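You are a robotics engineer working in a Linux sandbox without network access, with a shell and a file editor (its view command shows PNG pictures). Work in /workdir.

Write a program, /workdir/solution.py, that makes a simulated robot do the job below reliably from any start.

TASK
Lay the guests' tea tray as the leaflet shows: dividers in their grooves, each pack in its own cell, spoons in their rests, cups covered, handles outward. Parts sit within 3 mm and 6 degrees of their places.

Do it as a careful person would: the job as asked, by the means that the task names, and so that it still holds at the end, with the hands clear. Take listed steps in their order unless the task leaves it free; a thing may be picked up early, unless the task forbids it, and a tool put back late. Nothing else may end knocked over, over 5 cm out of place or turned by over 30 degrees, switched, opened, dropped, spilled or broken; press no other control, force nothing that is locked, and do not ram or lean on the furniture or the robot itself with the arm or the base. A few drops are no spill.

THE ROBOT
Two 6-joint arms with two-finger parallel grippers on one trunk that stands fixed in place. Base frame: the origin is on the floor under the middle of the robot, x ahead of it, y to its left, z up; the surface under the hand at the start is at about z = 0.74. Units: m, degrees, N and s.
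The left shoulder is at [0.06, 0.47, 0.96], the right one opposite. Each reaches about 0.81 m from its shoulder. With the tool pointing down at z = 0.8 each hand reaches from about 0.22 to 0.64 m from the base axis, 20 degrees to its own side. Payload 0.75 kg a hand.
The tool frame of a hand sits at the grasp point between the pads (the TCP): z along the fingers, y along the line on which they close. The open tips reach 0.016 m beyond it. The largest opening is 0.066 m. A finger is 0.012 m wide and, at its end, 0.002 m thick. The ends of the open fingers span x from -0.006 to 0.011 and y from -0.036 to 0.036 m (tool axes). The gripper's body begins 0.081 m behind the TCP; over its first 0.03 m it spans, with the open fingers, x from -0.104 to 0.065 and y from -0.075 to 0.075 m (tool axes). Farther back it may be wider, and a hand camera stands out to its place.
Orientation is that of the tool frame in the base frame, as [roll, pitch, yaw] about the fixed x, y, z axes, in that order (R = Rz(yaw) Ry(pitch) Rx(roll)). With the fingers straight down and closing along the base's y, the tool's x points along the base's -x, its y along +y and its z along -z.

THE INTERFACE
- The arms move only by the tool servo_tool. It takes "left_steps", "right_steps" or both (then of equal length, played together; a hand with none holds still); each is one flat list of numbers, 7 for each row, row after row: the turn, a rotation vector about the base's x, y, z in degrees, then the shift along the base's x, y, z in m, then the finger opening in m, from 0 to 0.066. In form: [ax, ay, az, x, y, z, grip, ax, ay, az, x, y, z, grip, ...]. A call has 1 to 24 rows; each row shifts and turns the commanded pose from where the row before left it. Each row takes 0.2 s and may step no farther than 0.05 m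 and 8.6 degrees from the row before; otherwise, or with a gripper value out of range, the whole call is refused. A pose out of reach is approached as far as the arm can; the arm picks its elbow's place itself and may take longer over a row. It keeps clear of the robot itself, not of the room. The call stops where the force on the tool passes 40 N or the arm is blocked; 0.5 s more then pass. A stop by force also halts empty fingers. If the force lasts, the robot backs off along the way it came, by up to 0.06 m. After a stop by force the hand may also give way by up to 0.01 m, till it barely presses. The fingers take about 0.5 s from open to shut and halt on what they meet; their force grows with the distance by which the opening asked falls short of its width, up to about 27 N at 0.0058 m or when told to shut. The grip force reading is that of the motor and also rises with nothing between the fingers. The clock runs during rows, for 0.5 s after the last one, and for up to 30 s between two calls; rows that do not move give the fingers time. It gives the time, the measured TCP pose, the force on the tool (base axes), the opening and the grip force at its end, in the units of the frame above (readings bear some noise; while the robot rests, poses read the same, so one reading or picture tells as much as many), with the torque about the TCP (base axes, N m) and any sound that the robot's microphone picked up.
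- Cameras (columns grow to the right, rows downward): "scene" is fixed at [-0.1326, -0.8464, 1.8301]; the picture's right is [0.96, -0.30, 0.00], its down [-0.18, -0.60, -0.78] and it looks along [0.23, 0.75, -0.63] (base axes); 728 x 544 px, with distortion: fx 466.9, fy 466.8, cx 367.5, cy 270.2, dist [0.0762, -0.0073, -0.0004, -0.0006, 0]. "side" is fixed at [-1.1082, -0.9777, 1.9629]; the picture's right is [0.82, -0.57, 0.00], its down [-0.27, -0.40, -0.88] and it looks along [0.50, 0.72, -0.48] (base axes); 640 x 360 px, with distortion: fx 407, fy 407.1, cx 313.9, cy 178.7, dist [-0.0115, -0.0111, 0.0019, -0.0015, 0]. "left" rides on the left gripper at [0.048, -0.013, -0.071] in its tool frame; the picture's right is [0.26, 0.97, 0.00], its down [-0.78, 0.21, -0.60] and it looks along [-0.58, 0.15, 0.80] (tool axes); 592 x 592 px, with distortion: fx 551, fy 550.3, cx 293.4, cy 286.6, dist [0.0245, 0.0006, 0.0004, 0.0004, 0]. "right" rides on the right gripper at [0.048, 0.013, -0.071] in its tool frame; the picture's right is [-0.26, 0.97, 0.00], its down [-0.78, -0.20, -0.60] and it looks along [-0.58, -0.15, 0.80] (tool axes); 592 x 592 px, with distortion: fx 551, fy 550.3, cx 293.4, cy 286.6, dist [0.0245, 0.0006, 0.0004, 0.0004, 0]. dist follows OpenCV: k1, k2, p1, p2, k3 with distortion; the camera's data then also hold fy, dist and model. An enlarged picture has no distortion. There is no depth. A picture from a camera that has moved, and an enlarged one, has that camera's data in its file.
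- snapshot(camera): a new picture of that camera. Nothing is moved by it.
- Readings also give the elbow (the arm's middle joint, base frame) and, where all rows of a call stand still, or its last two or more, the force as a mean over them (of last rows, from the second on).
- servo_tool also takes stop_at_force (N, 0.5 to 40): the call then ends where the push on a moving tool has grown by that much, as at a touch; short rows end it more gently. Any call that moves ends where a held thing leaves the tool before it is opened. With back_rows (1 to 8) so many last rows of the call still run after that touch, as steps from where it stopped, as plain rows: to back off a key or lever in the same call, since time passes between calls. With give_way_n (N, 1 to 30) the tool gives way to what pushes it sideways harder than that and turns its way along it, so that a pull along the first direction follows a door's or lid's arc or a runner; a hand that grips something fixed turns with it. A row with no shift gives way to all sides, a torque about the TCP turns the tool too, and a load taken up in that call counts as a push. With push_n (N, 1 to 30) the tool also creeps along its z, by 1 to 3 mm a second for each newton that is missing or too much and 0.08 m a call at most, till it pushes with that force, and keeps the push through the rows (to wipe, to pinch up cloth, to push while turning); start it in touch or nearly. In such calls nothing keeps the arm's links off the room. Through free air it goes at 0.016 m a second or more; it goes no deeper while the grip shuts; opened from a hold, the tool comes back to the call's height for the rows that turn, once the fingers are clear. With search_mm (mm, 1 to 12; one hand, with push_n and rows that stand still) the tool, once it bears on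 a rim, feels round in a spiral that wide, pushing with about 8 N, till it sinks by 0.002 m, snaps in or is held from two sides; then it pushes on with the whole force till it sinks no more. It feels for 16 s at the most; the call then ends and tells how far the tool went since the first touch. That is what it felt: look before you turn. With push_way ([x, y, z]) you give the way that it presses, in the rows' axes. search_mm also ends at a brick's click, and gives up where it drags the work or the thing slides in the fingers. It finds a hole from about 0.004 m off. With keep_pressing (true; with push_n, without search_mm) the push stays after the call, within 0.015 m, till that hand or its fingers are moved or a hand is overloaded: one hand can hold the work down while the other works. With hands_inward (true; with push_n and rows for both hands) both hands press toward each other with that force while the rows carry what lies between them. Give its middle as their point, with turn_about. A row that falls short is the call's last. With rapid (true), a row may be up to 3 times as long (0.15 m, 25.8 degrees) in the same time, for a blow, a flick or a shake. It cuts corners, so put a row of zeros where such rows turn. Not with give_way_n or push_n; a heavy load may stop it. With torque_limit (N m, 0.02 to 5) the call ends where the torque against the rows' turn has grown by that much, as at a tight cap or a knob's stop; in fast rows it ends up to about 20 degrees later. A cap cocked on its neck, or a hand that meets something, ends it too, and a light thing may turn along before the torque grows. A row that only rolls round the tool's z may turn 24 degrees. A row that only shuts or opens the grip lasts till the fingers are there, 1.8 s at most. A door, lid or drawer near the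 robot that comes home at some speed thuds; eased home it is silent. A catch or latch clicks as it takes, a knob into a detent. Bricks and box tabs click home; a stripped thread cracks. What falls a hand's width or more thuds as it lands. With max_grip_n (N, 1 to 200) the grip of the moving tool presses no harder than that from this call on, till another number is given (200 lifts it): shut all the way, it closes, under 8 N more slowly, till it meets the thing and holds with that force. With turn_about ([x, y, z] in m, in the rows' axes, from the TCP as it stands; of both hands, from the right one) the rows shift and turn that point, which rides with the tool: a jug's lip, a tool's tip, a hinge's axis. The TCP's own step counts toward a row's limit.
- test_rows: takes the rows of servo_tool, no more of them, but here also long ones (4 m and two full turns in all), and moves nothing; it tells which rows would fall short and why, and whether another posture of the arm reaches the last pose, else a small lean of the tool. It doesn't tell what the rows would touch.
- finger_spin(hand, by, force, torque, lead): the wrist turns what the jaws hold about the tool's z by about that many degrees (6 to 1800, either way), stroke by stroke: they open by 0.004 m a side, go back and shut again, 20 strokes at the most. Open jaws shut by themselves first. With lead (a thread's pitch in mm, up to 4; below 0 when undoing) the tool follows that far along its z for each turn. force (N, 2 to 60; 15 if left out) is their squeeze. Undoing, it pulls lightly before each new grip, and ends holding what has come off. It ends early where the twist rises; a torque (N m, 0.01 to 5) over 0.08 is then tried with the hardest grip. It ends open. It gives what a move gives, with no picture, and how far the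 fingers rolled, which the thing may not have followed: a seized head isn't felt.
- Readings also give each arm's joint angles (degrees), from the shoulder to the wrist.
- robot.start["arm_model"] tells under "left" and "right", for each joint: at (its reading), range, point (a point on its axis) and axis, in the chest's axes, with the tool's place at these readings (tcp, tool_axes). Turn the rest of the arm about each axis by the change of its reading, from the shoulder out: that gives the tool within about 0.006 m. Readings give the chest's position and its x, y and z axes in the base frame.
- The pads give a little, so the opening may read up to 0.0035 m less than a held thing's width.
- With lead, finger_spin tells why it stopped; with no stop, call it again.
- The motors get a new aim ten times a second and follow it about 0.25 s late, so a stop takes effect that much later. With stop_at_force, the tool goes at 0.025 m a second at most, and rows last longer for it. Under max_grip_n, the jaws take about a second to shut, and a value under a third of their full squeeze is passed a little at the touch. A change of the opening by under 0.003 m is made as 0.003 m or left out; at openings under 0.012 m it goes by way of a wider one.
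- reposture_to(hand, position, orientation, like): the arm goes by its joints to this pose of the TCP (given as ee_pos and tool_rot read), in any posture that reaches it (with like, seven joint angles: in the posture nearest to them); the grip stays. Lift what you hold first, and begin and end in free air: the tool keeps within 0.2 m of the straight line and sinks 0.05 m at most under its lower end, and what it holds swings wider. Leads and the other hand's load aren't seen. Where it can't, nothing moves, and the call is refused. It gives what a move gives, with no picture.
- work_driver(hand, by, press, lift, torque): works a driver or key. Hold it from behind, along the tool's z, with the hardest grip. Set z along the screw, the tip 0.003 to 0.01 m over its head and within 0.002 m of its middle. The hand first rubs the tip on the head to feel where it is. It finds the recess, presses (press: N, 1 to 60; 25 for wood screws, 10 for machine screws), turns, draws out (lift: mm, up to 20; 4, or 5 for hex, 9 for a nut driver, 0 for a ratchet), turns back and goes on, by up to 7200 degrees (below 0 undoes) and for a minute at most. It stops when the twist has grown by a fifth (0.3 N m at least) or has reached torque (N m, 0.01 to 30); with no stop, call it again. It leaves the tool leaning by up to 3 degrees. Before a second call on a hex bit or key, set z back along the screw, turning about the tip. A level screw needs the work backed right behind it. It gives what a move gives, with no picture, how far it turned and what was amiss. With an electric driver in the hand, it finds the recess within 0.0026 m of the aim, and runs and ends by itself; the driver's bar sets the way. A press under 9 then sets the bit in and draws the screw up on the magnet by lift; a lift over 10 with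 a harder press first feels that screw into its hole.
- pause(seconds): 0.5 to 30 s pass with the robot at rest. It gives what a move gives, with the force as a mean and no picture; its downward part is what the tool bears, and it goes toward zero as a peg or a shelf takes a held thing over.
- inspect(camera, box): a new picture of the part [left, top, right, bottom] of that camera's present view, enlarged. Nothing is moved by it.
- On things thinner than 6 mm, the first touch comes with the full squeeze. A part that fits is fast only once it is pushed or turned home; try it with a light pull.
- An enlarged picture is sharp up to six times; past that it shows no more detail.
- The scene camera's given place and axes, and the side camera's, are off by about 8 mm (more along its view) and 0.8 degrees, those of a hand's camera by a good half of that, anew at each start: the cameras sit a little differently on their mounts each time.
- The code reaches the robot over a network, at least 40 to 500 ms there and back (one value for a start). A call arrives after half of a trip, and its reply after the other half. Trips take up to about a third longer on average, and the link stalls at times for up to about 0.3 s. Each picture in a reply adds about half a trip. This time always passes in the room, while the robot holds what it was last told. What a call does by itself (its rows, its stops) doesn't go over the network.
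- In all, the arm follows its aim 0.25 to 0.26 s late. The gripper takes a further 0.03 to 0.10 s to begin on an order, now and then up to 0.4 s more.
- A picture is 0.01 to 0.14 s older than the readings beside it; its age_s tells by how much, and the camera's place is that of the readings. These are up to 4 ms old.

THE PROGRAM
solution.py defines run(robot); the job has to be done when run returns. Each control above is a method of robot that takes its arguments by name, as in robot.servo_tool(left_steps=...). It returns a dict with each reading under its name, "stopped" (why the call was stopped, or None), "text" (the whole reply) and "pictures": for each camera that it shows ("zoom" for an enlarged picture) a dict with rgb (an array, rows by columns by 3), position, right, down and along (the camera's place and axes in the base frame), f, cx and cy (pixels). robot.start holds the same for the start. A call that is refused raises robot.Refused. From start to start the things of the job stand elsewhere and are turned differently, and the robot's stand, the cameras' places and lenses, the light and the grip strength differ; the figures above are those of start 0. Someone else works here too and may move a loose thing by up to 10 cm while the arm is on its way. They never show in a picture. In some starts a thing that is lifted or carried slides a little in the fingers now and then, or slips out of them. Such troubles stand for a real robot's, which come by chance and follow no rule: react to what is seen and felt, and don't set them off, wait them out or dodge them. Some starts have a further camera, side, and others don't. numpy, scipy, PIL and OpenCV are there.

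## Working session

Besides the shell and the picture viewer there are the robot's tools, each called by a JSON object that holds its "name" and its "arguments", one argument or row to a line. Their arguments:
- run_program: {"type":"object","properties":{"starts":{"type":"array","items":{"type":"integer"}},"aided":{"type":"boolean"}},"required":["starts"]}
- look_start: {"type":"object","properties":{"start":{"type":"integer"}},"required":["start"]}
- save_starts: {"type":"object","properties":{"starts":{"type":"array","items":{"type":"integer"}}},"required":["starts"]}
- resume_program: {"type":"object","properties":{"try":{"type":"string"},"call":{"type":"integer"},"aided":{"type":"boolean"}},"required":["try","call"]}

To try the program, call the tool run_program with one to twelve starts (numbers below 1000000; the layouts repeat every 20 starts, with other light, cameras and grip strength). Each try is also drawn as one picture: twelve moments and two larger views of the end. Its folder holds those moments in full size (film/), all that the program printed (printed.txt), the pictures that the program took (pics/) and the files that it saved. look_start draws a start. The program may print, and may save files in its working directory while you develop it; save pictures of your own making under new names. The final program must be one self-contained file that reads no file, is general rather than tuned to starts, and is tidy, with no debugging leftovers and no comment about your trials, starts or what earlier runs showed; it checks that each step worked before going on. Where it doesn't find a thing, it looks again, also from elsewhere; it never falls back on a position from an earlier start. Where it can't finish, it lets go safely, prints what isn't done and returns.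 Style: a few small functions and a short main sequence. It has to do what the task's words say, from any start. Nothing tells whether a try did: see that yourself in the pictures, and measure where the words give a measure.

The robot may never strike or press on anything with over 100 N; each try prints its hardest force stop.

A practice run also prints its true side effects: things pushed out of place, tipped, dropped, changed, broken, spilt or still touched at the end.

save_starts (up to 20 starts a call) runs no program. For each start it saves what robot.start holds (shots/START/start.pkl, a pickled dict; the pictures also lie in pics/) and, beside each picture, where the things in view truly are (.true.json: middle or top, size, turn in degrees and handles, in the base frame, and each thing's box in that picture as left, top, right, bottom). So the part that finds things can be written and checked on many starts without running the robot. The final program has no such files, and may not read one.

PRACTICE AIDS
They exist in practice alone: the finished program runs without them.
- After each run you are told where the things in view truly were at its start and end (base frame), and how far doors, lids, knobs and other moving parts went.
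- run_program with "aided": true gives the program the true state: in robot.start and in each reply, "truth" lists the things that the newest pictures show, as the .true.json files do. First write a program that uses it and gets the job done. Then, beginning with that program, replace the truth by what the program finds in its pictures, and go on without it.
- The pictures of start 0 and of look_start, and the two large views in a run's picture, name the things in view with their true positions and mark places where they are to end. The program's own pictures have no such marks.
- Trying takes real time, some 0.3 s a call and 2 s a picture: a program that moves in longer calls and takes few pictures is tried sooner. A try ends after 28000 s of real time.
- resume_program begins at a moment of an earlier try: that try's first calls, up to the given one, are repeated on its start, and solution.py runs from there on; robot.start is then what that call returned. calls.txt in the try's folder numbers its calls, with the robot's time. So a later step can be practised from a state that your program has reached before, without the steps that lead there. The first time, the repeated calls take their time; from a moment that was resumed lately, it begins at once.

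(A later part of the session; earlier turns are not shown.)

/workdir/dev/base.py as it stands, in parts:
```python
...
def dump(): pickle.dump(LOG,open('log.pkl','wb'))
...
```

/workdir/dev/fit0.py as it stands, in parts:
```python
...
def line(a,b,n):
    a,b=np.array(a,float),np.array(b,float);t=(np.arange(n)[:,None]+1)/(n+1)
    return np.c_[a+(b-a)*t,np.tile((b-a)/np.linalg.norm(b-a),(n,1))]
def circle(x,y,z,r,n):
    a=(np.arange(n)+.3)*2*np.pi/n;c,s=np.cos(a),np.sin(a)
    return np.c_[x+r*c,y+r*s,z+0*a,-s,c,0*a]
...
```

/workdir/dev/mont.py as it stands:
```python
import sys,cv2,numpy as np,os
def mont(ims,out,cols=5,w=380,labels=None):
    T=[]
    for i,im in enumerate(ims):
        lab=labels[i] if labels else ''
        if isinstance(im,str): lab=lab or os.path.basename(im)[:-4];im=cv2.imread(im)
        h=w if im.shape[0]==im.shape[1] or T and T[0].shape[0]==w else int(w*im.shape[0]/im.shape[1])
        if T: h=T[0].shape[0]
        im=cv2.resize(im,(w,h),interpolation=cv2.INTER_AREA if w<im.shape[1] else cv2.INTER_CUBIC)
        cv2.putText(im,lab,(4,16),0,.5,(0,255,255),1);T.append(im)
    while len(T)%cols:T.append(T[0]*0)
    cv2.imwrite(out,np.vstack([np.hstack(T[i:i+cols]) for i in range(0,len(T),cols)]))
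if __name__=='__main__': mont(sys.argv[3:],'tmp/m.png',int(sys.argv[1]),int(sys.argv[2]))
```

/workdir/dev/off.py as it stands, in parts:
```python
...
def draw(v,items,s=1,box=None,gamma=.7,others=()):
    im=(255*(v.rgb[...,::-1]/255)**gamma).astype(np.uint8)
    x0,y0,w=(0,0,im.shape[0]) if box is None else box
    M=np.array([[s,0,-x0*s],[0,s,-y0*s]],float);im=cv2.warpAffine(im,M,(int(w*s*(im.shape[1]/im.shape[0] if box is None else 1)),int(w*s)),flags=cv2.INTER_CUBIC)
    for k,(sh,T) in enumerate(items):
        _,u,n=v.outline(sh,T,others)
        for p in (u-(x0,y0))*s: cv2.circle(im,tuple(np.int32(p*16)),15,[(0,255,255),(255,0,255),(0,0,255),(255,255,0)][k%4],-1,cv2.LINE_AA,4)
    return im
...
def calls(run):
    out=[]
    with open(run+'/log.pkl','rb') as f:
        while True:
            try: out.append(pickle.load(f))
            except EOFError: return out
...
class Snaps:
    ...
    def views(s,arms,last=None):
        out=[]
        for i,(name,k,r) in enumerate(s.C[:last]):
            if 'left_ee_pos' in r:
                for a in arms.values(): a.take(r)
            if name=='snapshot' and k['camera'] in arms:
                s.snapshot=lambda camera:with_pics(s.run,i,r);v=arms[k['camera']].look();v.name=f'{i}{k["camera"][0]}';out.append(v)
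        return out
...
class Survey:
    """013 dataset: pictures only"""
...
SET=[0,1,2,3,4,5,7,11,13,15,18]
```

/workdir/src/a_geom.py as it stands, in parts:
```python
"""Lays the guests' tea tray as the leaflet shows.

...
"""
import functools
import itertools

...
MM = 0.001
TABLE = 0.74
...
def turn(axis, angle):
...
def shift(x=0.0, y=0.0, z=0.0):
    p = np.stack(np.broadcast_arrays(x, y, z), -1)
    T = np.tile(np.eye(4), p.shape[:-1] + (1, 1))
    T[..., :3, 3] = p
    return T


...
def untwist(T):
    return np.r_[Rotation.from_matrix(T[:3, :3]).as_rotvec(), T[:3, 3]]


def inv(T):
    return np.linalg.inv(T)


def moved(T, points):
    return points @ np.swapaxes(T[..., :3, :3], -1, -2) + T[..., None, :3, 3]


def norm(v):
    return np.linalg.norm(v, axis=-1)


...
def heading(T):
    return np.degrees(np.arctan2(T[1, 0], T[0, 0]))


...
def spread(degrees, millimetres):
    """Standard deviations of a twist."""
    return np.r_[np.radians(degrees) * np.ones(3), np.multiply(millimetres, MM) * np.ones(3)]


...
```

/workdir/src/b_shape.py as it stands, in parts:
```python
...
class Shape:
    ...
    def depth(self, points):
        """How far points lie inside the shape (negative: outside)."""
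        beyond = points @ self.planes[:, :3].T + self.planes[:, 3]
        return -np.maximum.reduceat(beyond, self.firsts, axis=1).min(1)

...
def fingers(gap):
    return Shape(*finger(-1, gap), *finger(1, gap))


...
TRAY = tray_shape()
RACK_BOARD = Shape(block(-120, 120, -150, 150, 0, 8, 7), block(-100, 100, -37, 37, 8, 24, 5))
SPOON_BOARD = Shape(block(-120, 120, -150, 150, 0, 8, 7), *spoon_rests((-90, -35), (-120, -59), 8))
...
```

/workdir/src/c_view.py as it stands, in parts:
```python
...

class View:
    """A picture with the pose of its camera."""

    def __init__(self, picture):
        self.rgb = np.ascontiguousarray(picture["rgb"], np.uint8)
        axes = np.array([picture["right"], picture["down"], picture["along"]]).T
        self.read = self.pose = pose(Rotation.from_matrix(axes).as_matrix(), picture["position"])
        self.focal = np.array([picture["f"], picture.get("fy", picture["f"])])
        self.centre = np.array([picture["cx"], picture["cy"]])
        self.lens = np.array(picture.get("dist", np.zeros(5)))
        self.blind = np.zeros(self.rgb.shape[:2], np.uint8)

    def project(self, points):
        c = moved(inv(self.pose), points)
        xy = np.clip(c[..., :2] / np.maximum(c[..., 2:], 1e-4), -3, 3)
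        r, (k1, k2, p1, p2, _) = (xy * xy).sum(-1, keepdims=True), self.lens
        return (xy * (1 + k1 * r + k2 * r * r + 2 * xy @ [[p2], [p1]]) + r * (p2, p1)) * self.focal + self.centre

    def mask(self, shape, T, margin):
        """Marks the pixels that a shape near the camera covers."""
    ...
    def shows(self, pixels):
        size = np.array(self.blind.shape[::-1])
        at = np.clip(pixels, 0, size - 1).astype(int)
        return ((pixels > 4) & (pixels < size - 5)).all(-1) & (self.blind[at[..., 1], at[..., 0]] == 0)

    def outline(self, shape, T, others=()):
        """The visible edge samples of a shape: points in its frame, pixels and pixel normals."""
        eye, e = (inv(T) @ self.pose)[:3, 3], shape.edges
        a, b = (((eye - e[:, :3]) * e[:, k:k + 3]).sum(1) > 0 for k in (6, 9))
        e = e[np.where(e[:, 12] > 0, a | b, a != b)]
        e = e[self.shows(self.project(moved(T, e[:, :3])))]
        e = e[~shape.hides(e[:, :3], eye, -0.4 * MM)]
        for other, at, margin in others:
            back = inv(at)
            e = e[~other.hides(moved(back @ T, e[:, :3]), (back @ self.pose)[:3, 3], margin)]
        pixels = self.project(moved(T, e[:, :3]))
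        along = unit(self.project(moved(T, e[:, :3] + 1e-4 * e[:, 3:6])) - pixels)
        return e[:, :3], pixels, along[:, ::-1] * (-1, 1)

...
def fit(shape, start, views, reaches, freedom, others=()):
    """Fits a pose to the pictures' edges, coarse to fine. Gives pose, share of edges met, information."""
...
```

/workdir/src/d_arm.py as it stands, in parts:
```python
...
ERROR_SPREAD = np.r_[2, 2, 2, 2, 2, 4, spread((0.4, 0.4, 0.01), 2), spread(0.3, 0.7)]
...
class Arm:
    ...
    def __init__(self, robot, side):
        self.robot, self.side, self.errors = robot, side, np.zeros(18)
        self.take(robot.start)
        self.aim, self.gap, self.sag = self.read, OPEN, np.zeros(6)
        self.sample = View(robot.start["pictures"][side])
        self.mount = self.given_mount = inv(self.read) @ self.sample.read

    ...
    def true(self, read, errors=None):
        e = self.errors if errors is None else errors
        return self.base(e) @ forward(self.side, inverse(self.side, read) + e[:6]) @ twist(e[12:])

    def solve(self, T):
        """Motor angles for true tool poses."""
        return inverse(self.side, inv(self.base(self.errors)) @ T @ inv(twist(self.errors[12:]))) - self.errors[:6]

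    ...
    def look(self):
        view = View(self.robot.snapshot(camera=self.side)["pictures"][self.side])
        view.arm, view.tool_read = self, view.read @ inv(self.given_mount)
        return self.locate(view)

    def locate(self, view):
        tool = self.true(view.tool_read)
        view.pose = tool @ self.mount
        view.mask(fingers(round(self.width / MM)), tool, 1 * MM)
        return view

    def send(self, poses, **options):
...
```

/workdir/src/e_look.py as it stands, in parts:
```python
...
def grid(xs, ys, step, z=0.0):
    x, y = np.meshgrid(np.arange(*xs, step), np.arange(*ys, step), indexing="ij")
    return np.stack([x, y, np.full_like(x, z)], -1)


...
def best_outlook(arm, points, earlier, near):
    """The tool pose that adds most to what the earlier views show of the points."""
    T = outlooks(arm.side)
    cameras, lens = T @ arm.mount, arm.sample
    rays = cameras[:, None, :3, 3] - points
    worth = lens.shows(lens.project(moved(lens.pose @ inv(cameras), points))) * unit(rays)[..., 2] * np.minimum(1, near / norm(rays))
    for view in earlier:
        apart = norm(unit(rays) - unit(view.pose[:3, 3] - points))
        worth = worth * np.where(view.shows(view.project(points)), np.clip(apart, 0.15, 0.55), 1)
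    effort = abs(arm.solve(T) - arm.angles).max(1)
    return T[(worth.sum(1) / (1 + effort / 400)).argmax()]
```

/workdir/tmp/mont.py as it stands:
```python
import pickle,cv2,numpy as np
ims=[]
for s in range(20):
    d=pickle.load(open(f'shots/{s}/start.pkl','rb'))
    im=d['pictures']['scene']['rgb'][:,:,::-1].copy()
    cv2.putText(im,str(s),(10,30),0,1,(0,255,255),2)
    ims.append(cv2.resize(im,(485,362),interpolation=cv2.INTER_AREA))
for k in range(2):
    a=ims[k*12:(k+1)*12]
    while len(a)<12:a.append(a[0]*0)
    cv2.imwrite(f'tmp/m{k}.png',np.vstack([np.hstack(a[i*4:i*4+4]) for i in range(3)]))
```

View /workdir/tmp/m.png

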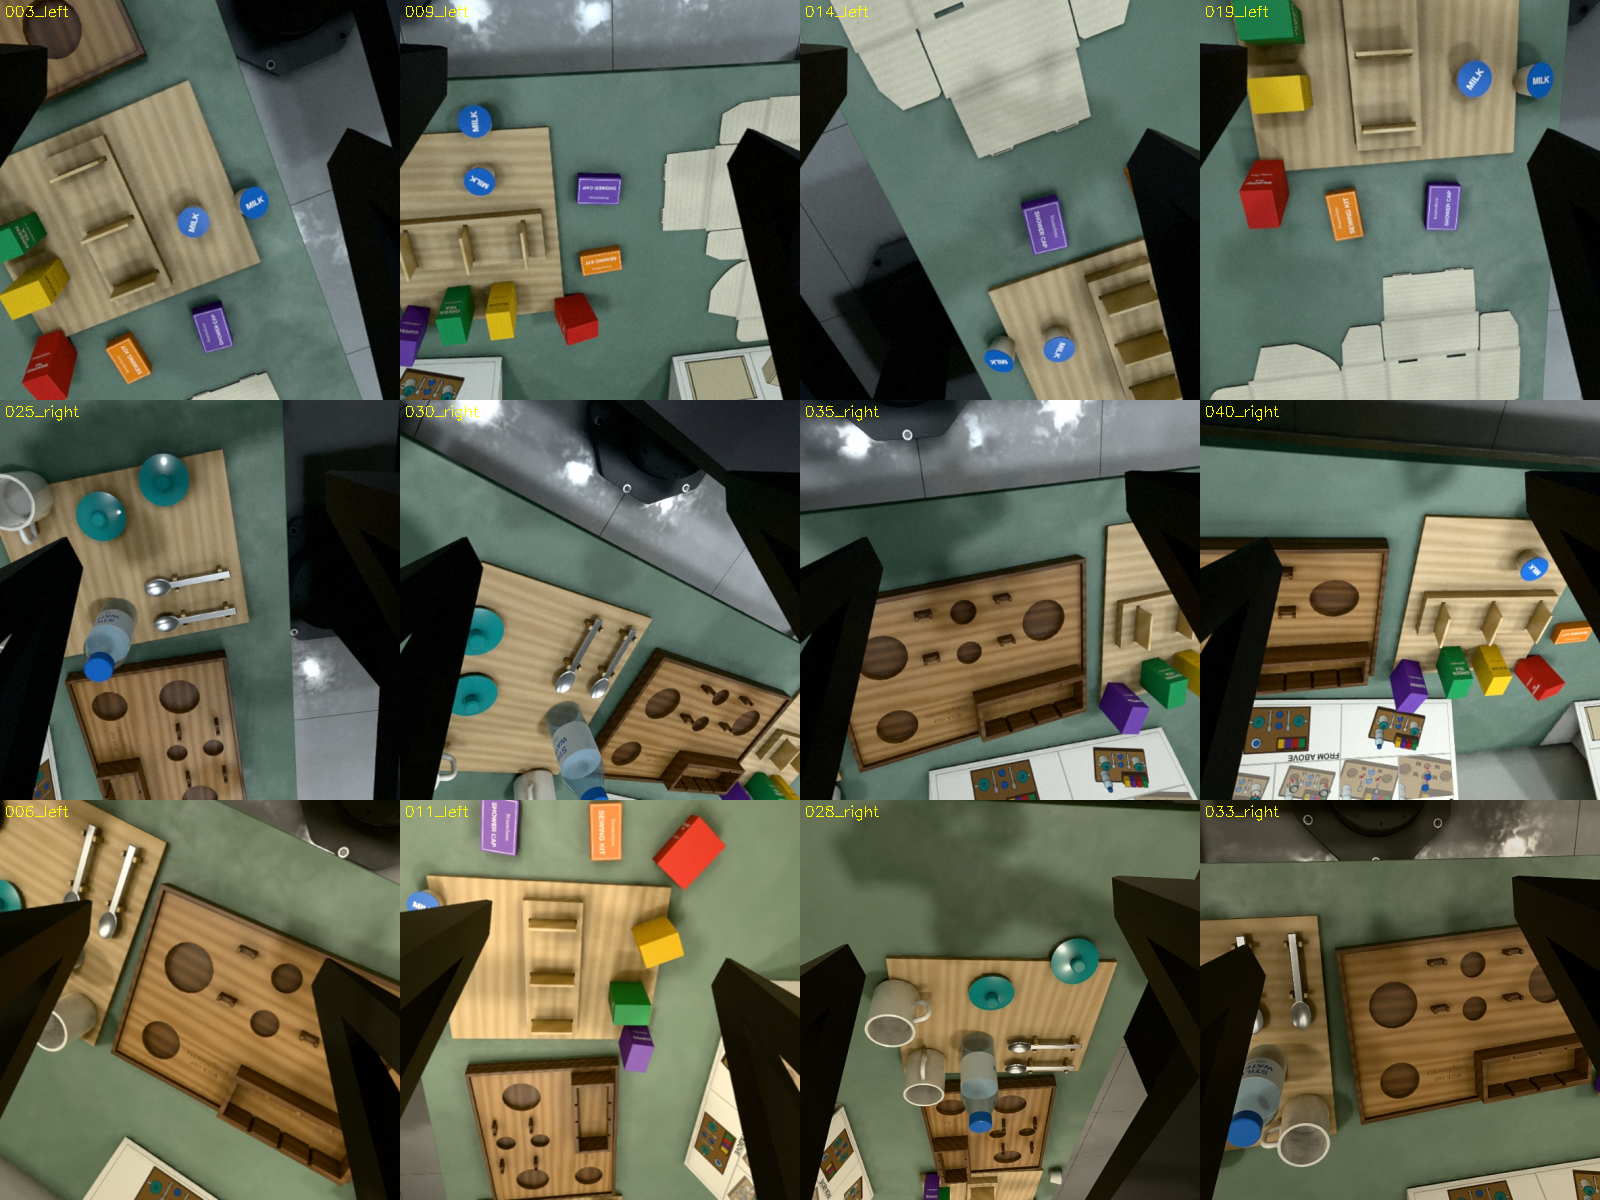

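```bash
cd /workdir; cat > dev/v2.py <<'E'
import off;from off import *
import copy
ims=[]
for n in SET:
    S=Survey(n)
    for side,a in S.arms.items():
        vs=[v for v in S.views if v.arm is a]
        w=copy.copy(vs[0]);w.rgb=np.uint8(np.minimum(np.sort([v.rgb for v in vs],0)[-2],110));w.blind=w.blind*0;w.pose=a.given_mount
        t=time.time()
        T,sc,inf=fit(fingers(66),np.eye(4),[w],(24,16,10,6,3,2,1,1),spread(.5,4))
        x=untwist(T);print(n,side,np.degrees(x[:3]),x[3:]*1e3,round(sc,2),np.sqrt(np.diag(inv(inf)))[3:]*1e3,round(time.time()-t,2))
        if len(ims)<12: ims.append(cv2.resize(draw(w,[(fingers(66),T)]),(400,400)))
cv2.imwrite('tmp/m.png',np.vstack([np.hstack(ims[i:i+4]) for i in range(0,12,4)]))
E
rm -f tmp/m.png; python dev/v2.py 2>&1 | tail -24
```

```text
0 left [ 0.628  0.096 -0.037] [-3.6    1.301  4.434] 0.89 [0.033 0.034 0.091] 0.02
0 right [ 0.093  0.08  -0.237] [-0.9   -1.257  4.118] 0.89 [0.031 0.031 0.09 ] 0.02
1 left [-0.498 -0.212 -1.3  ] [-5.213  3.703 -4.382] 0.71 [0.044 0.043 0.13 ] 0.02
1 right [-0.136 -0.169 -0.18 ] [6.962 1.857 0.173] 0.4 [0.17  0.258 0.573] 0.02
2 left [ 0.127 -0.182 -0.47 ] [ 5.519 -3.441 -3.454] 0.86 [0.026 0.051 0.082] 0.02
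2 right [-0.377 -0.102  0.052] [ 2.719  5.093 -7.512] 0.85 [0.03  0.067 0.074] 0.02
3 left [0.26  0.269 0.662] [ 0.809 -1.505  0.431] 0.88 [0.029 0.037 0.089] 0.02
3 right [-0.242  0.296 -0.429] [ 7.396  4.043 -6.842] 0.85 [0.025 0.061 0.08 ] 0.02
4 left [0.245 0.288 0.006] [ 1.952  0.482 -2.117] 0.88 [0.028 0.036 0.087] 0.02
4 right [-0.435  0.312  0.112] [1.216 0.998 1.753] 0.88 [0.029 0.037 0.084] 0.02
5 left [ 0.641 -0.034  0.02 ] [ 8.789  4.181 -7.572] 0.87 [0.024 0.033 0.089] 0.02
5 right [-0.132  0.075  0.162] [ 2.087 -0.977  3.751] 0.34 [0.198 0.107 0.353] 0.02
7 left [-0.282  0.162 -1.135] [-5.383 -1.359 -1.043] 0.73 [0.038 0.049 0.116] 0.02
7 right [-0.224  0.327  0.111] [-7.16  -0.87  -2.488] 0.87 [0.036 0.041 0.088] 0.03
11 left [-0.153  0.141  0.048] [ 7.556 -0.571 -6.603] 0.46 [0.082 0.149 0.213] 0.02
11 right [-0.182  0.012 -0.032] [2.492 1.098 0.121] 0.88 [0.026 0.036 0.084] 0.02
13 left [0.326 0.21  0.02 ] [-2.107 -3.916  0.048] 0.87 [0.029 0.047 0.084] 0.02
13 right [-0.026 -0.219 -0.428] [-0.583  2.771 -0.379] 0.87 [0.028 0.045 0.079] 0.02
15 left [-0.255  0.048  0.149] [ 4.696 -5.788 -7.931] 0.84 [0.03  0.07  0.081] 0.02
15 right [-0.214  0.307 -0.202] [ 5.047  6.729 -6.19 ] 0.84 [0.033 0.071 0.085] 0.02
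18 left [-0.144  0.013 -1.411] [-2.716  0.27  -2.067] 0.71 [0.04  0.044 0.124] 0.02
18 right [ 0.161  0.033 -0.132] [ 3.811 -3.402 -2.866] 0.87 [0.027 0.033 0.092] 0.02
```

```bash
cd /workdir; cat > dev/v3.py <<'E'
import off;from off import *
ims=[]
for n in SET[:]:
    S=Survey(n);H=np.zeros((300,300,3));N=np.zeros((300,300))
    for side,a in S.arms.items():
        vs=[v for v in S.views if v.arm is a]
        P=grid((.28,.70),(-.5,.6),.003,.75).reshape(-1,3);px=[]
        for v in vs:
            u=v.project(P);ok=v.shows(u);u=u[ok].astype(int);px.append(cv2.blur(v.rgb,(5,5))[u[:,1],u[:,0]])
        px=np.vstack(px).astype(float);px=px[px.max(1)>30]
        t=px[(px[:,1]>px[:,0])];t=np.median(t/t[:,1:2],0);print(n,side,t,end=' ')
        q=px/t*(.8,1,.84);hsv=cv2.cvtColor(np.float32(q[None]/255),cv2.COLOR_RGB2HSV)[0]
        x=np.int32(150+145*hsv[:,1]*np.cos(np.radians(hsv[:,0])));y=np.int32(150-145*hsv[:,1]*np.sin(np.radians(hsv[:,0])))
        np.add.at(N,(y,x),1);np.add.at(H,(y,x),q[:,::-1]/q.max(1,keepdims=True))
    print()
    im=np.uint8(H/np.maximum(N,1)[...,None]*np.clip(np.log1p(N)/3.5,0,1)[...,None]*255)
    for h in range(0,360,30): cv2.line(im,(150,150),(int(150+145*np.cos(np.radians(h))),int(150-145*np.sin(np.radians(h)))),(60,60,60))
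    for r in(.2,.4,.6,.8): cv2.circle(im,(150,150),int(145*r),(60,60,60))
    cv2.putText(im,str(n),(3,18),0,.6,(0,255,255),2);ims.append(im)
ims.append(im*0)
cv2.imwrite('tmp/m.png',np.vstack([np.hstack(ims[i:i+4]) for i in range(0,12,4)]))
E
rm -f tmp/m.png; python dev/v3.py 2>&1 | tail -24
```

```text
0 left [0.835 1.    0.806] 0 right [0.842 1.    0.806] 
1 left [0.891 1.    0.814] 1 right [0.883 1.    0.817] 
2 left [0.863 1.    0.77 ] 2 right [0.863 1.    0.764] 
3 left [0.874 1.    0.835] 3 right [0.888 1.    0.811] 
4 left [0.821 1.    0.823] 4 right [0.808 1.    0.86 ] 
5 left [0.778 1.    0.888] 5 right [0.762 1.    0.86 ] 
7 left [0.895 1.    0.811] 7 right [0.84  1.    0.862] 
11 left [0.777 1.    0.911] 11 right [0.802 1.    0.901] 
13 left [0.815 1.    0.895] 13 right [0.847 1.    0.862] 
15 left [0.815 1.    0.797] 15 right [0.973 1.    0.739] 
18 left [0.905 1.    0.76 ] 18 right [0.893 1.    0.745] 
```

View /workdir/tmp/m.png

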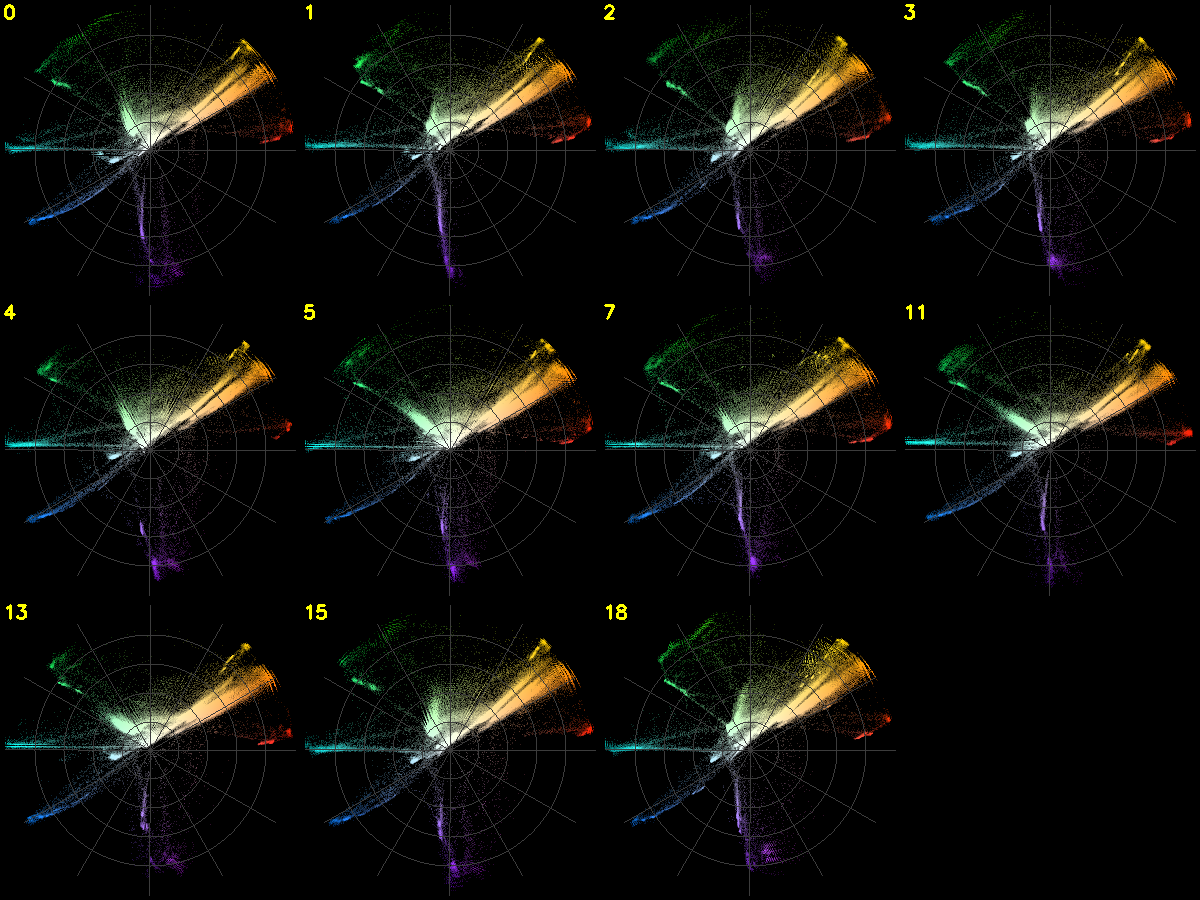

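```bash
cd /workdir
python - <<'E'
s=open('src/a_geom.py').read()
s=s.replace("import functools\n","import copy\nimport functools\n")
open('src/a_geom.py','w').write(s)
s=open('src/c_view.py').read()
s=s.replace('''class View:
    """A picture with the pose of its camera."""
''','''COLOURS = {  # hue and saturation, each from and to
    "wood": (16, 43, 0.24, 1), "table": (70, 165, 0.06, 0.5), "white": (-20, 340, 0, 0.26),
    "green": (110, 160, 0.55, 1), "red": (-15, 16, 0.65, 1), "purple": (250, 300, 0.35, 1),
    "yellow": (44, 58, 0.65, 1), "teal": (166, 192, 0.45, 1), "blue": (200, 232, 0.45, 1)}


class View:
    """A picture with the pose of its camera."""
''')
s=s.replace('''    def outline(self''','''    def coloured(self, colour):
        """The share of a colour in each pixel, at half the picture's size."""
        if colour not in self.maps:
            small = cv2.pyrDown(self.rgb).astype(np.float32) / self.arm.cast
            hue, saturation, value = cv2.split(cv2.cvtColor(small, cv2.COLOR_RGB2HSV))
            a, b, low, high = COLOURS[colour]
            self.maps[colour] = np.uint8(((hue - a) % 360 <= b - a) & (saturation >= low) & (saturation <= high) & (value > 14))
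        return self.maps[colour]

    def sample(self, image, points):
        """A half-size image's values where points appear, and whether they are in view."""
        pixels = self.project(points)
        seen = self.shows(pixels)
        at = (pixels * seen[..., None] / 2 + 0.5).astype(int)
        return image[at[..., 1], at[..., 0]] * seen, seen

    def outline(self''')
s=s.replace("        self.blind = np.zeros(self.rgb.shape[:2], np.uint8)\n","        self.blind, self.maps = np.zeros(self.rgb.shape[:2], np.uint8), {}\n")
s+='''

def votes(views, colour, points):
    """For each point, the share of the views in which it shows the colour."""
    hits, seen = np.sum([view.sample(view.coloured(colour), points) for view in views], 0)
    return hits / (seen + 0.5)
'''
open('src/c_view.py','w').write(s)
s=open('src/d_arm.py').read()
s=s.replace("self.sample = View(","self.lens = View(").replace("self.sample.read","self.lens.read")
s=s.replace('''    def locate(self, view):
        tool = self.true(view.tool_read)
        view.pose = tool @ self.mount
        view.mask(fingers(round(self.width / MM)), tool, 1 * MM)
        return view
''','''    def camera(self, view, errors=None):
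        return self.true(view.tool_read, errors) @ self.mount
''').replace("        return self.locate(view)\n","        view.pose = self.camera(view)\n        view.mask(fingers(round(self.width / MM)), view.pose @ inv(self.mount), 1 * MM)\n        return view\n")
open('src/d_arm.py','w').write(s)
s=open('src/e_look.py').read()
s=s.replace("arm.sample","arm.lens")
open('src/e_look.py','w').write(s)
E
cat > src/f_calibrate.py <<'E'


# ---------------------------------------------------------------- calibration

AREA = (0.2, 0.76), (-0.56, 0.72)


def calibrate_camera(arm, views):
    """Finds the camera's seat from the fingers' outline, and its colour cast from the table."""
    still = copy.copy(views[0])
    still.rgb = np.minimum(np.sort([view.rgb for view in views], 0)[-2], 110)
    still.pose, still.blind = arm.given_mount, 0 * still.blind
    fits = [fit(fingers(66), shift(*start), [still], (12, 8, 5, 3, 2, 1, 1), spread(0.4, 5))
            for start in itertools.product((-6 * MM, 0, 6 * MM), repeat=3)]
    arm.mount = inv(max(fits, key=lambda f: f[1])[0]) @ arm.given_mount
    arm.lens.pose = arm.mount
    arm.lens.mask(fingers(66), np.eye(4), 1 * MM)
    tints = []
    for view in views:
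        view.pose, view.blind = arm.camera(view), arm.lens.blind
        pixels = view.project(grid((0.3, 0.7), (-0.5, 0.6), 0.01, TABLE))
        u, v = pixels[view.shows(pixels)].astype(int).T
        tints.append(cv2.blur(view.rgb, (5, 5))[v, u] + 1.0)
    tints = np.vstack(tints)
    tints = tints[tints[:, 1] > 30] / tints[tints[:, 1] > 30, 1:2]
    arm.cast = np.float32(np.median(tints[tints[:, 0] < np.percentile(tints[:, 0], 35)], 0) / (0.76, 1, 0.84))


def align_views(arms, views):
    """Rough joint offsets: those with which all views show the wood in the same places."""
    points = grid(*AREA, 0.012, TABLE + 0.014)

    def disagreement(x, woods):
        values = []
        for view, wood in zip(views, woods):
            view.arm.errors[:6] = x.reshape(-1, 6)[arms.index(view.arm)]
            view.pose = view.arm.camera(view)
            values.append(cv2.remap(wood, np.float32(view.project(points) / 2), None, cv2.INTER_LINEAR))
        wood, seen = np.moveaxis(values, -1, 0)
        mean = wood.sum(0) / (seen.sum(0) + 1e-3)
        return np.r_[(wood - mean * seen).ravel(), x / np.tile(ERROR_SPREAD[:6], 2)]

    x = np.zeros(12)
    for blur in (12, 5):
        woods = []
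        for view in views:
            seen = np.pad(view.blind[16:-16:2, 16:-16:2] == 0, 8)
            woods.append(cv2.GaussianBlur(np.float32(np.dstack([view.coloured("wood") * seen, seen])), (0, 0), blur))
        for _ in range(5):
            r = disagreement(x, woods)
            J = np.array([disagreement(x + 0.2 * e, woods) - r for e in np.eye(12)]).T / 0.2
            x = x - np.linalg.solve(J.T @ J, J.T @ r)
    disagreement(x, woods)


def find_slab(views, shape, yaws, taken=()):
    """The pose on the table at which a wooden slab best covers the wood, and the table lies round it."""
    step, points = 0.005, grid(*AREA, 0.005, TABLE + 0.014)
    evidence = np.float32(votes(views, "wood", points) - votes(views, "table", points))
    for other, T in taken:
        evidence[other.depth(moved(inv(T), points - (0, 0, 0.01)).reshape(-1, 3)).reshape(evidence.shape) > 0] = -0.3
    best = []
    for yaw in yaws:
        local = moved(turn("z", -yaw), grid((-0.25, 0.251), (-0.25, 0.251), step))[..., :2]
        outside = (abs(local) - shape.corners[:, :2].max(0)).max(-1)
        template = np.float32(np.clip(-outside / step, -1, 1) * np.where(abs(outside) < 0.02, 1, 0.3 * (outside < 0)))
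        match = cv2.filter2D(evidence, -1, template, borderType=cv2.BORDER_CONSTANT)
        best.append((match.max(), yaw, *points.reshape(-1, 3)[match.argmax(), :2]))
    _, yaw, x, y = max(best)
    return shift(x, y, TABLE) @ turn("z", yaw)
E
cat > dev/v4.py <<'E'
import off;from off import *
ims=[]
for n in SET:
    S=Survey(n);vs=S.views;arms=list(S.arms.values());t=time.time()
    for a in arms: calibrate_camera(a,[v for v in vs if v.arm is a])
    t1=time.time();align_views(arms,vs);print(n,arms[0].errors[:6],arms[1].errors[:6],arms[0].cast,arms[1].cast,round(t1-t,1),round(time.time()-t1,1))
    P=grid((.2,.8),(-.58,.72),.0021,.752)[::-1,::-1]
    im=np.uint8(255*np.dstack([votes(vs,'white',P),votes(vs,'table',P),votes(vs,'wood',P)]));cv2.putText(im,str(n),(3,18),0,.6,(0,255,255),2);ims.append(im)
ims.append(ims[0]*0)
cv2.imwrite('tmp/m.png',np.vstack([np.hstack(ims[i:i+3]) for i in range(0,12,3)]))
E
rm -f tmp/m.png; python dev/v4.py 2>&1 | tail -14
```

```text
0 [ 1.343 -0.338  1.722 -0.715 -2.184  3.574] [ 2.822  1.062 -0.248 -4.223 -2.533  2.019] [1.096 1.    0.96 ] [1.099 1.    0.955] 0.8 1.7
1 [ 1.586  0.336  0.687 -1.267  1.866 -0.175] [-0.297  1.857 -0.498  2.314  1.608 -1.195] [1.173 1.    0.97 ] [1.159 1.    0.972] 0.9 1.7
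2 [ 3.225  1.087  1.556 -1.656  0.646 -0.776] [ 0.723  3.494  0.143 -2.839 -2.433 -4.304] [1.14  1.    0.919] [1.131 1.    0.906] 0.8 1.7
3 [ 1.714  0.533  0.793 -0.203 -0.945  1.464] [ 1.474  1.491  0.093 -2.031 -0.118  0.884] [1.15  1.    0.994] [1.16  1.    0.962] 0.9 1.7
4 [ 0.566  0.868 -0.126  2.427 -4.331  1.981] [-0.39   1.29  -0.605 -0.596  1.727 -1.018] [1.072 1.    0.975] [1.047 1.    1.01 ] 0.8 1.7
5 [ 0.518 -0.496  2.172  0.752 -2.416  2.106] [-0.787  2.009 -2.312  3.52   1.782  2.738] [1.017 1.    1.055] [0.977 1.    1.008] 0.9 1.9
7 [ 1.7   -0.495  0.8    0.817 -0.371  3.097] [ 0.123  1.501 -0.025  1.536 -1.008  2.112] [1.173 1.    0.963] [1.096 1.    1.025] 1.1 2.3
11 [-1.348  0.032  0.463  0.247  2.681 -3.805] [ 2.222  1.626 -0.656 -3.581 -0.822 -3.47 ] [1.011 1.    1.079] [1.044 1.    1.067] 0.9 1.8
13 [ 0.725  1.659 -0.602 -1.814  1.545 -2.986] [ 1.453  2.193 -0.415 -1.394 -2.395  1.69 ] [1.072 1.    1.066] [1.105 1.    1.028] 0.9 1.8
15 [-0.55   0.629  0.484  1.774  0.357 -3.673] [-0.029  0.565 -0.872  0.473  2.143  1.386] [1.071 1.    0.949] [1.28  1.    0.883] 0.9 1.8
18 [ 2.604  0.791  2.621  0.133 -3.364  1.764] [ 1.789  3.307  0.055 -2.575 -1.792  2.282] [1.19  1.    0.906] [1.172 1.    0.888] 0.9 1.7
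```

View /workdir/tmp/m.png

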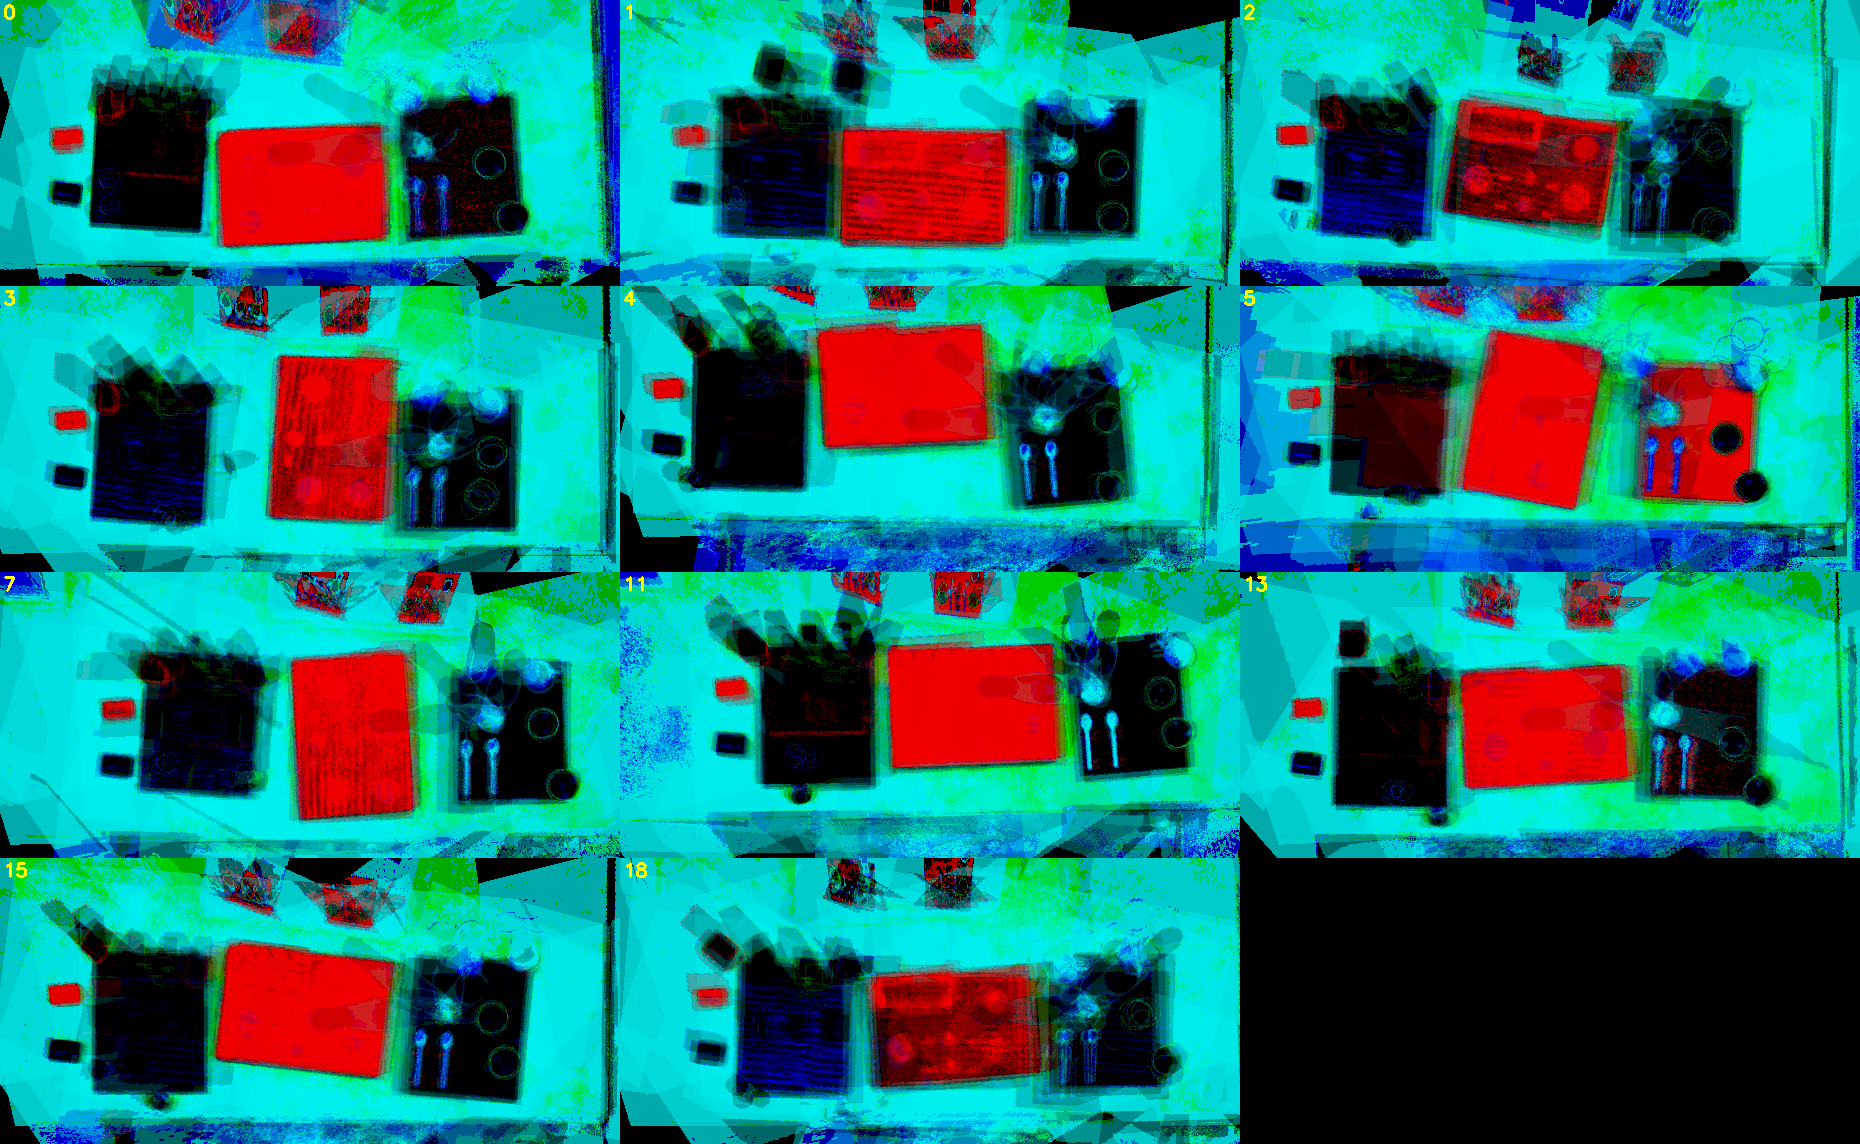

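```bash
cd /workdir; python - <<'E'
s=open('src/f_calibrate.py').read()
s=s.replace("(0.76, 1, 0.84)","(0.83, 1, 0.84)")
s+='''

def find_fixtures(views):
    """Rough poses of the tray, the board with the rack and the board with the spoons."""
    found = [(TRAY, find_slab(views, TRAY, (-0.15, 0.27), range(0, 180, 3)))]
    for shape, ys in ((RACK_BOARD, (0.2, 0.7)), (SPOON_BOARD, (-0.55, -0.05))):
        found.append((shape, find_slab(views, shape, ys, range(-135, -45, 3), found)))
    return found


def bundle(arms, views, fixtures, reaches, freedom):
    """Fits the fixtures in each view, then the arms' errors and the fixtures' poses to all these fits."""
    sightings = []
    for view, (k, (shape, T)) in itertools.product(views, enumerate(fixtures)):
        seen, score, information = fit(shape, T, [view], reaches, freedom)
        if score > 0.2:
            doubt = inv(information - np.diag(0.99 * freedom ** -2.0)) * 4 + np.diag(spread(0.1, 0.4) ** 2)
            sightings.append((views.index(view), k, inv(seen) @ view.pose, np.linalg.cholesky(inv(doubt)).T))

    def state(x):
        for arm, errors in zip(arms, x[:36].reshape(2, 18)):
            arm.errors = errors * ERROR_SPREAD
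        for view in views:
            view.pose = view.arm.camera(view)
        return [(shape, shift(dx / 100, dy / 100) @ T @ turn("z", yaw)) for (shape, T), (dx, dy, yaw) in zip(fixtures, x[36:].reshape(-1, 3))]

    def misfit(x):
        poses = state(x)
        return np.array([root @ untwist(back @ inv(views[i].pose) @ poses[k][1]) for i, k, back, root in sightings])

    x = np.r_[np.ravel([arm.errors / ERROR_SPREAD for arm in arms]), np.zeros(3 * len(fixtures))]
    prior = np.diag(np.where(np.arange(len(x)) < 36, 1, 0.01))
    r = misfit(x)
    J = np.stack([misfit(x + 0.01 * e) - r for e in np.eye(len(x))], -1) / 0.01
    for scale in (100, 30, 10, 5, 3, 3, 3):
        weighted = J / (1 + (norm(r) / scale) ** 2)[:, None, None]
        x = x - np.linalg.solve(np.einsum("nij,nik->jk", weighted, J) + prior, np.einsum("nij,ni->j", weighted, r) + prior @ x)
        r = misfit(x)
    return state(x), norm(r)
'''
s=s.replace("def find_slab(views, shape, yaws, taken=()):","def find_slab(views, shape, ys, yaws, taken=()):")
s=s.replace("        best.append((match.max()","        match[(points[..., 1] < ys[0]) | (points[..., 1] > ys[1])] = -np.inf\n        best.append((match.max()")
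open('src/f_calibrate.py','w').write(s)
s=open('src/c_view.py').read()
s=s.replace('"wood": (16, 43, 0.24, 1), "table": (70, 165, 0.06, 0.5)','"wood": (14, 50, 0.22, 1), "table": (70, 165, 0.05, 0.5)').replace('"yellow": (44, 58,','"yellow": (42, 58,')
open('src/c_view.py','w').write(s)
E
cat > dev/v4.py <<'E'
import off;from off import *
ims=[]
for n in SET:
    S=Survey(n);vs=S.views;arms=list(S.arms.values());t=time.time()
    for a in arms: calibrate_camera(a,[v for v in vs if v.arm is a])
    align_views(arms,vs);F=find_fixtures(vs);t1=time.time()
    fr=spread((.01,.01,4),(10,10,.1))
    c=[fit(TRAY,F[0][1]@turn('z',a),vs,(10,6,4),fr) for a in (0,180)];F[0]=TRAY,max(c,key=lambda f:f[1])[0]
    out=[]
    for reaches,fr in(((12,8,5,3,2),spread(2,10)),((6,4,2,1),spread(1,4)),((2,1,1),spread(.5,2))):
        F,r=bundle(arms,vs,F,reaches,fr);out.append(f'{len(r)}:{np.median(r):.1f}/{(r>5).sum()}')
    tr=[t for t in S.truth if t['name']=='tea tray'][0];T=F[0][1]
    print(n,[round(f[1],2) for f in c],out,(T[:2,3]-tr['centre'][:2])*1e3,round((heading(T)-tr['yaw']+180)%360-180,1),[round(fit(sh,T,vs,(1,),spread(.001,.01))[1],2) for sh,T in F],round(t1-t,1),round(time.time()-t1,1))
    pickle.dump((F,[(a.errors,a.mount,a.cast,a.lens.blind) for a in arms]),open(f'tmp/cal{n}.pkl','wb'))
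    P=grid((.2,.8),(-.58,.72),.0021,.752)[::-1,::-1]
    im=np.uint8(255*np.dstack([votes(vs,'white',P),votes(vs,'table',P),votes(vs,'wood',P)]));cv2.putText(im,str(n),(3,18),0,.6,(0,255,255),2);ims.append(im)
ims.append(ims[0]*0)
cv2.imwrite('tmp/m.png',np.vstack([np.hstack(ims[i:i+3]) for i in range(0,12,3)]))
E
rm -f tmp/m.png; python dev/v4.py 2>&1 | tail -14
```

```text
0 [np.float64(0.23), np.float64(0.15)] ['30:1.4/0', '32:1.4/1', '32:1.3/1'] [ 8.06  -0.118] 0.2 [np.float64(0.67), np.float64(0.6), np.float64(0.47)] 3.7 3.2
1 [np.float64(0.18), np.float64(0.32)] ['33:1.0/0', '34:1.3/0', '34:1.1/0'] [-6.911  4.609] 0.0 [np.float64(0.7), np.float64(0.63), np.float64(0.55)] 3.5 3.9
2 [np.float64(0.14), np.float64(0.22)] ['31:1.1/2', '31:1.2/1', '31:1.2/1'] [-1.582  8.656] 1.5 [np.float64(0.69), np.float64(0.68), np.float64(0.47)] 3.6 3.2
3 [np.float64(0.25), np.float64(0.16)] ['27:1.0/1', '29:1.0/0', '29:1.0/0'] [ 2.346 -1.458] 0.0 [np.float64(0.76), np.float64(0.66), np.float64(0.57)] 3.6 3.1
4 [np.float64(0.18), np.float64(0.26)] ['32:1.0/3', '32:1.2/0', '32:1.1/0'] [  7.877 -16.407] -1.6 [np.float64(0.73), np.float64(0.64), np.float64(0.53)] 3.5 3.4
5 [np.float64(0.15), np.float64(0.23)] ['36:1.0/1', '36:1.3/0', '36:1.1/0'] [ 1.763 -0.09 ] -0.6 [np.float64(0.7), np.float64(0.61), np.float64(0.52)] 3.0 2.9
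7 [np.float64(0.18), np.float64(0.3)] ['31:1.2/1', '31:1.3/0', '31:1.2/0'] [4.382 1.128] -0.1 [np.float64(0.7), np.float64(0.63), np.float64(0.5)] 3.4 3.4
11 [np.float64(0.18), np.float64(0.33)] ['30:0.8/0', '30:1.0/0', '30:0.9/0'] [-3.439  5.84 ] 1.1 [np.float64(0.75), np.float64(0.65), np.float64(0.56)] 3.5 3.2
13 [np.float64(0.15), np.float64(0.26)] ['34:1.0/0', '34:1.0/0', '34:1.0/0'] [0.857 4.332] 0.7 [np.float64(0.69), np.float64(0.65), np.float64(0.5)] 3.6 3.7
15 [np.float64(0.16), np.float64(0.22)] ['33:1.0/3', '34:1.1/0', '34:1.0/0'] [-3.141 -1.709] 0.2 [np.float64(0.76), np.float64(0.67), np.float64(0.58)] 3.8 3.4
18 [np.float64(0.17), np.float64(0.24)] ['31:0.8/3', '31:0.9/0', '31:0.8/0'] [ 5.769 -4.195] -0.4 [np.float64(0.76), np.float64(0.67), np.float64(0.56)] 3.6 3.3
```

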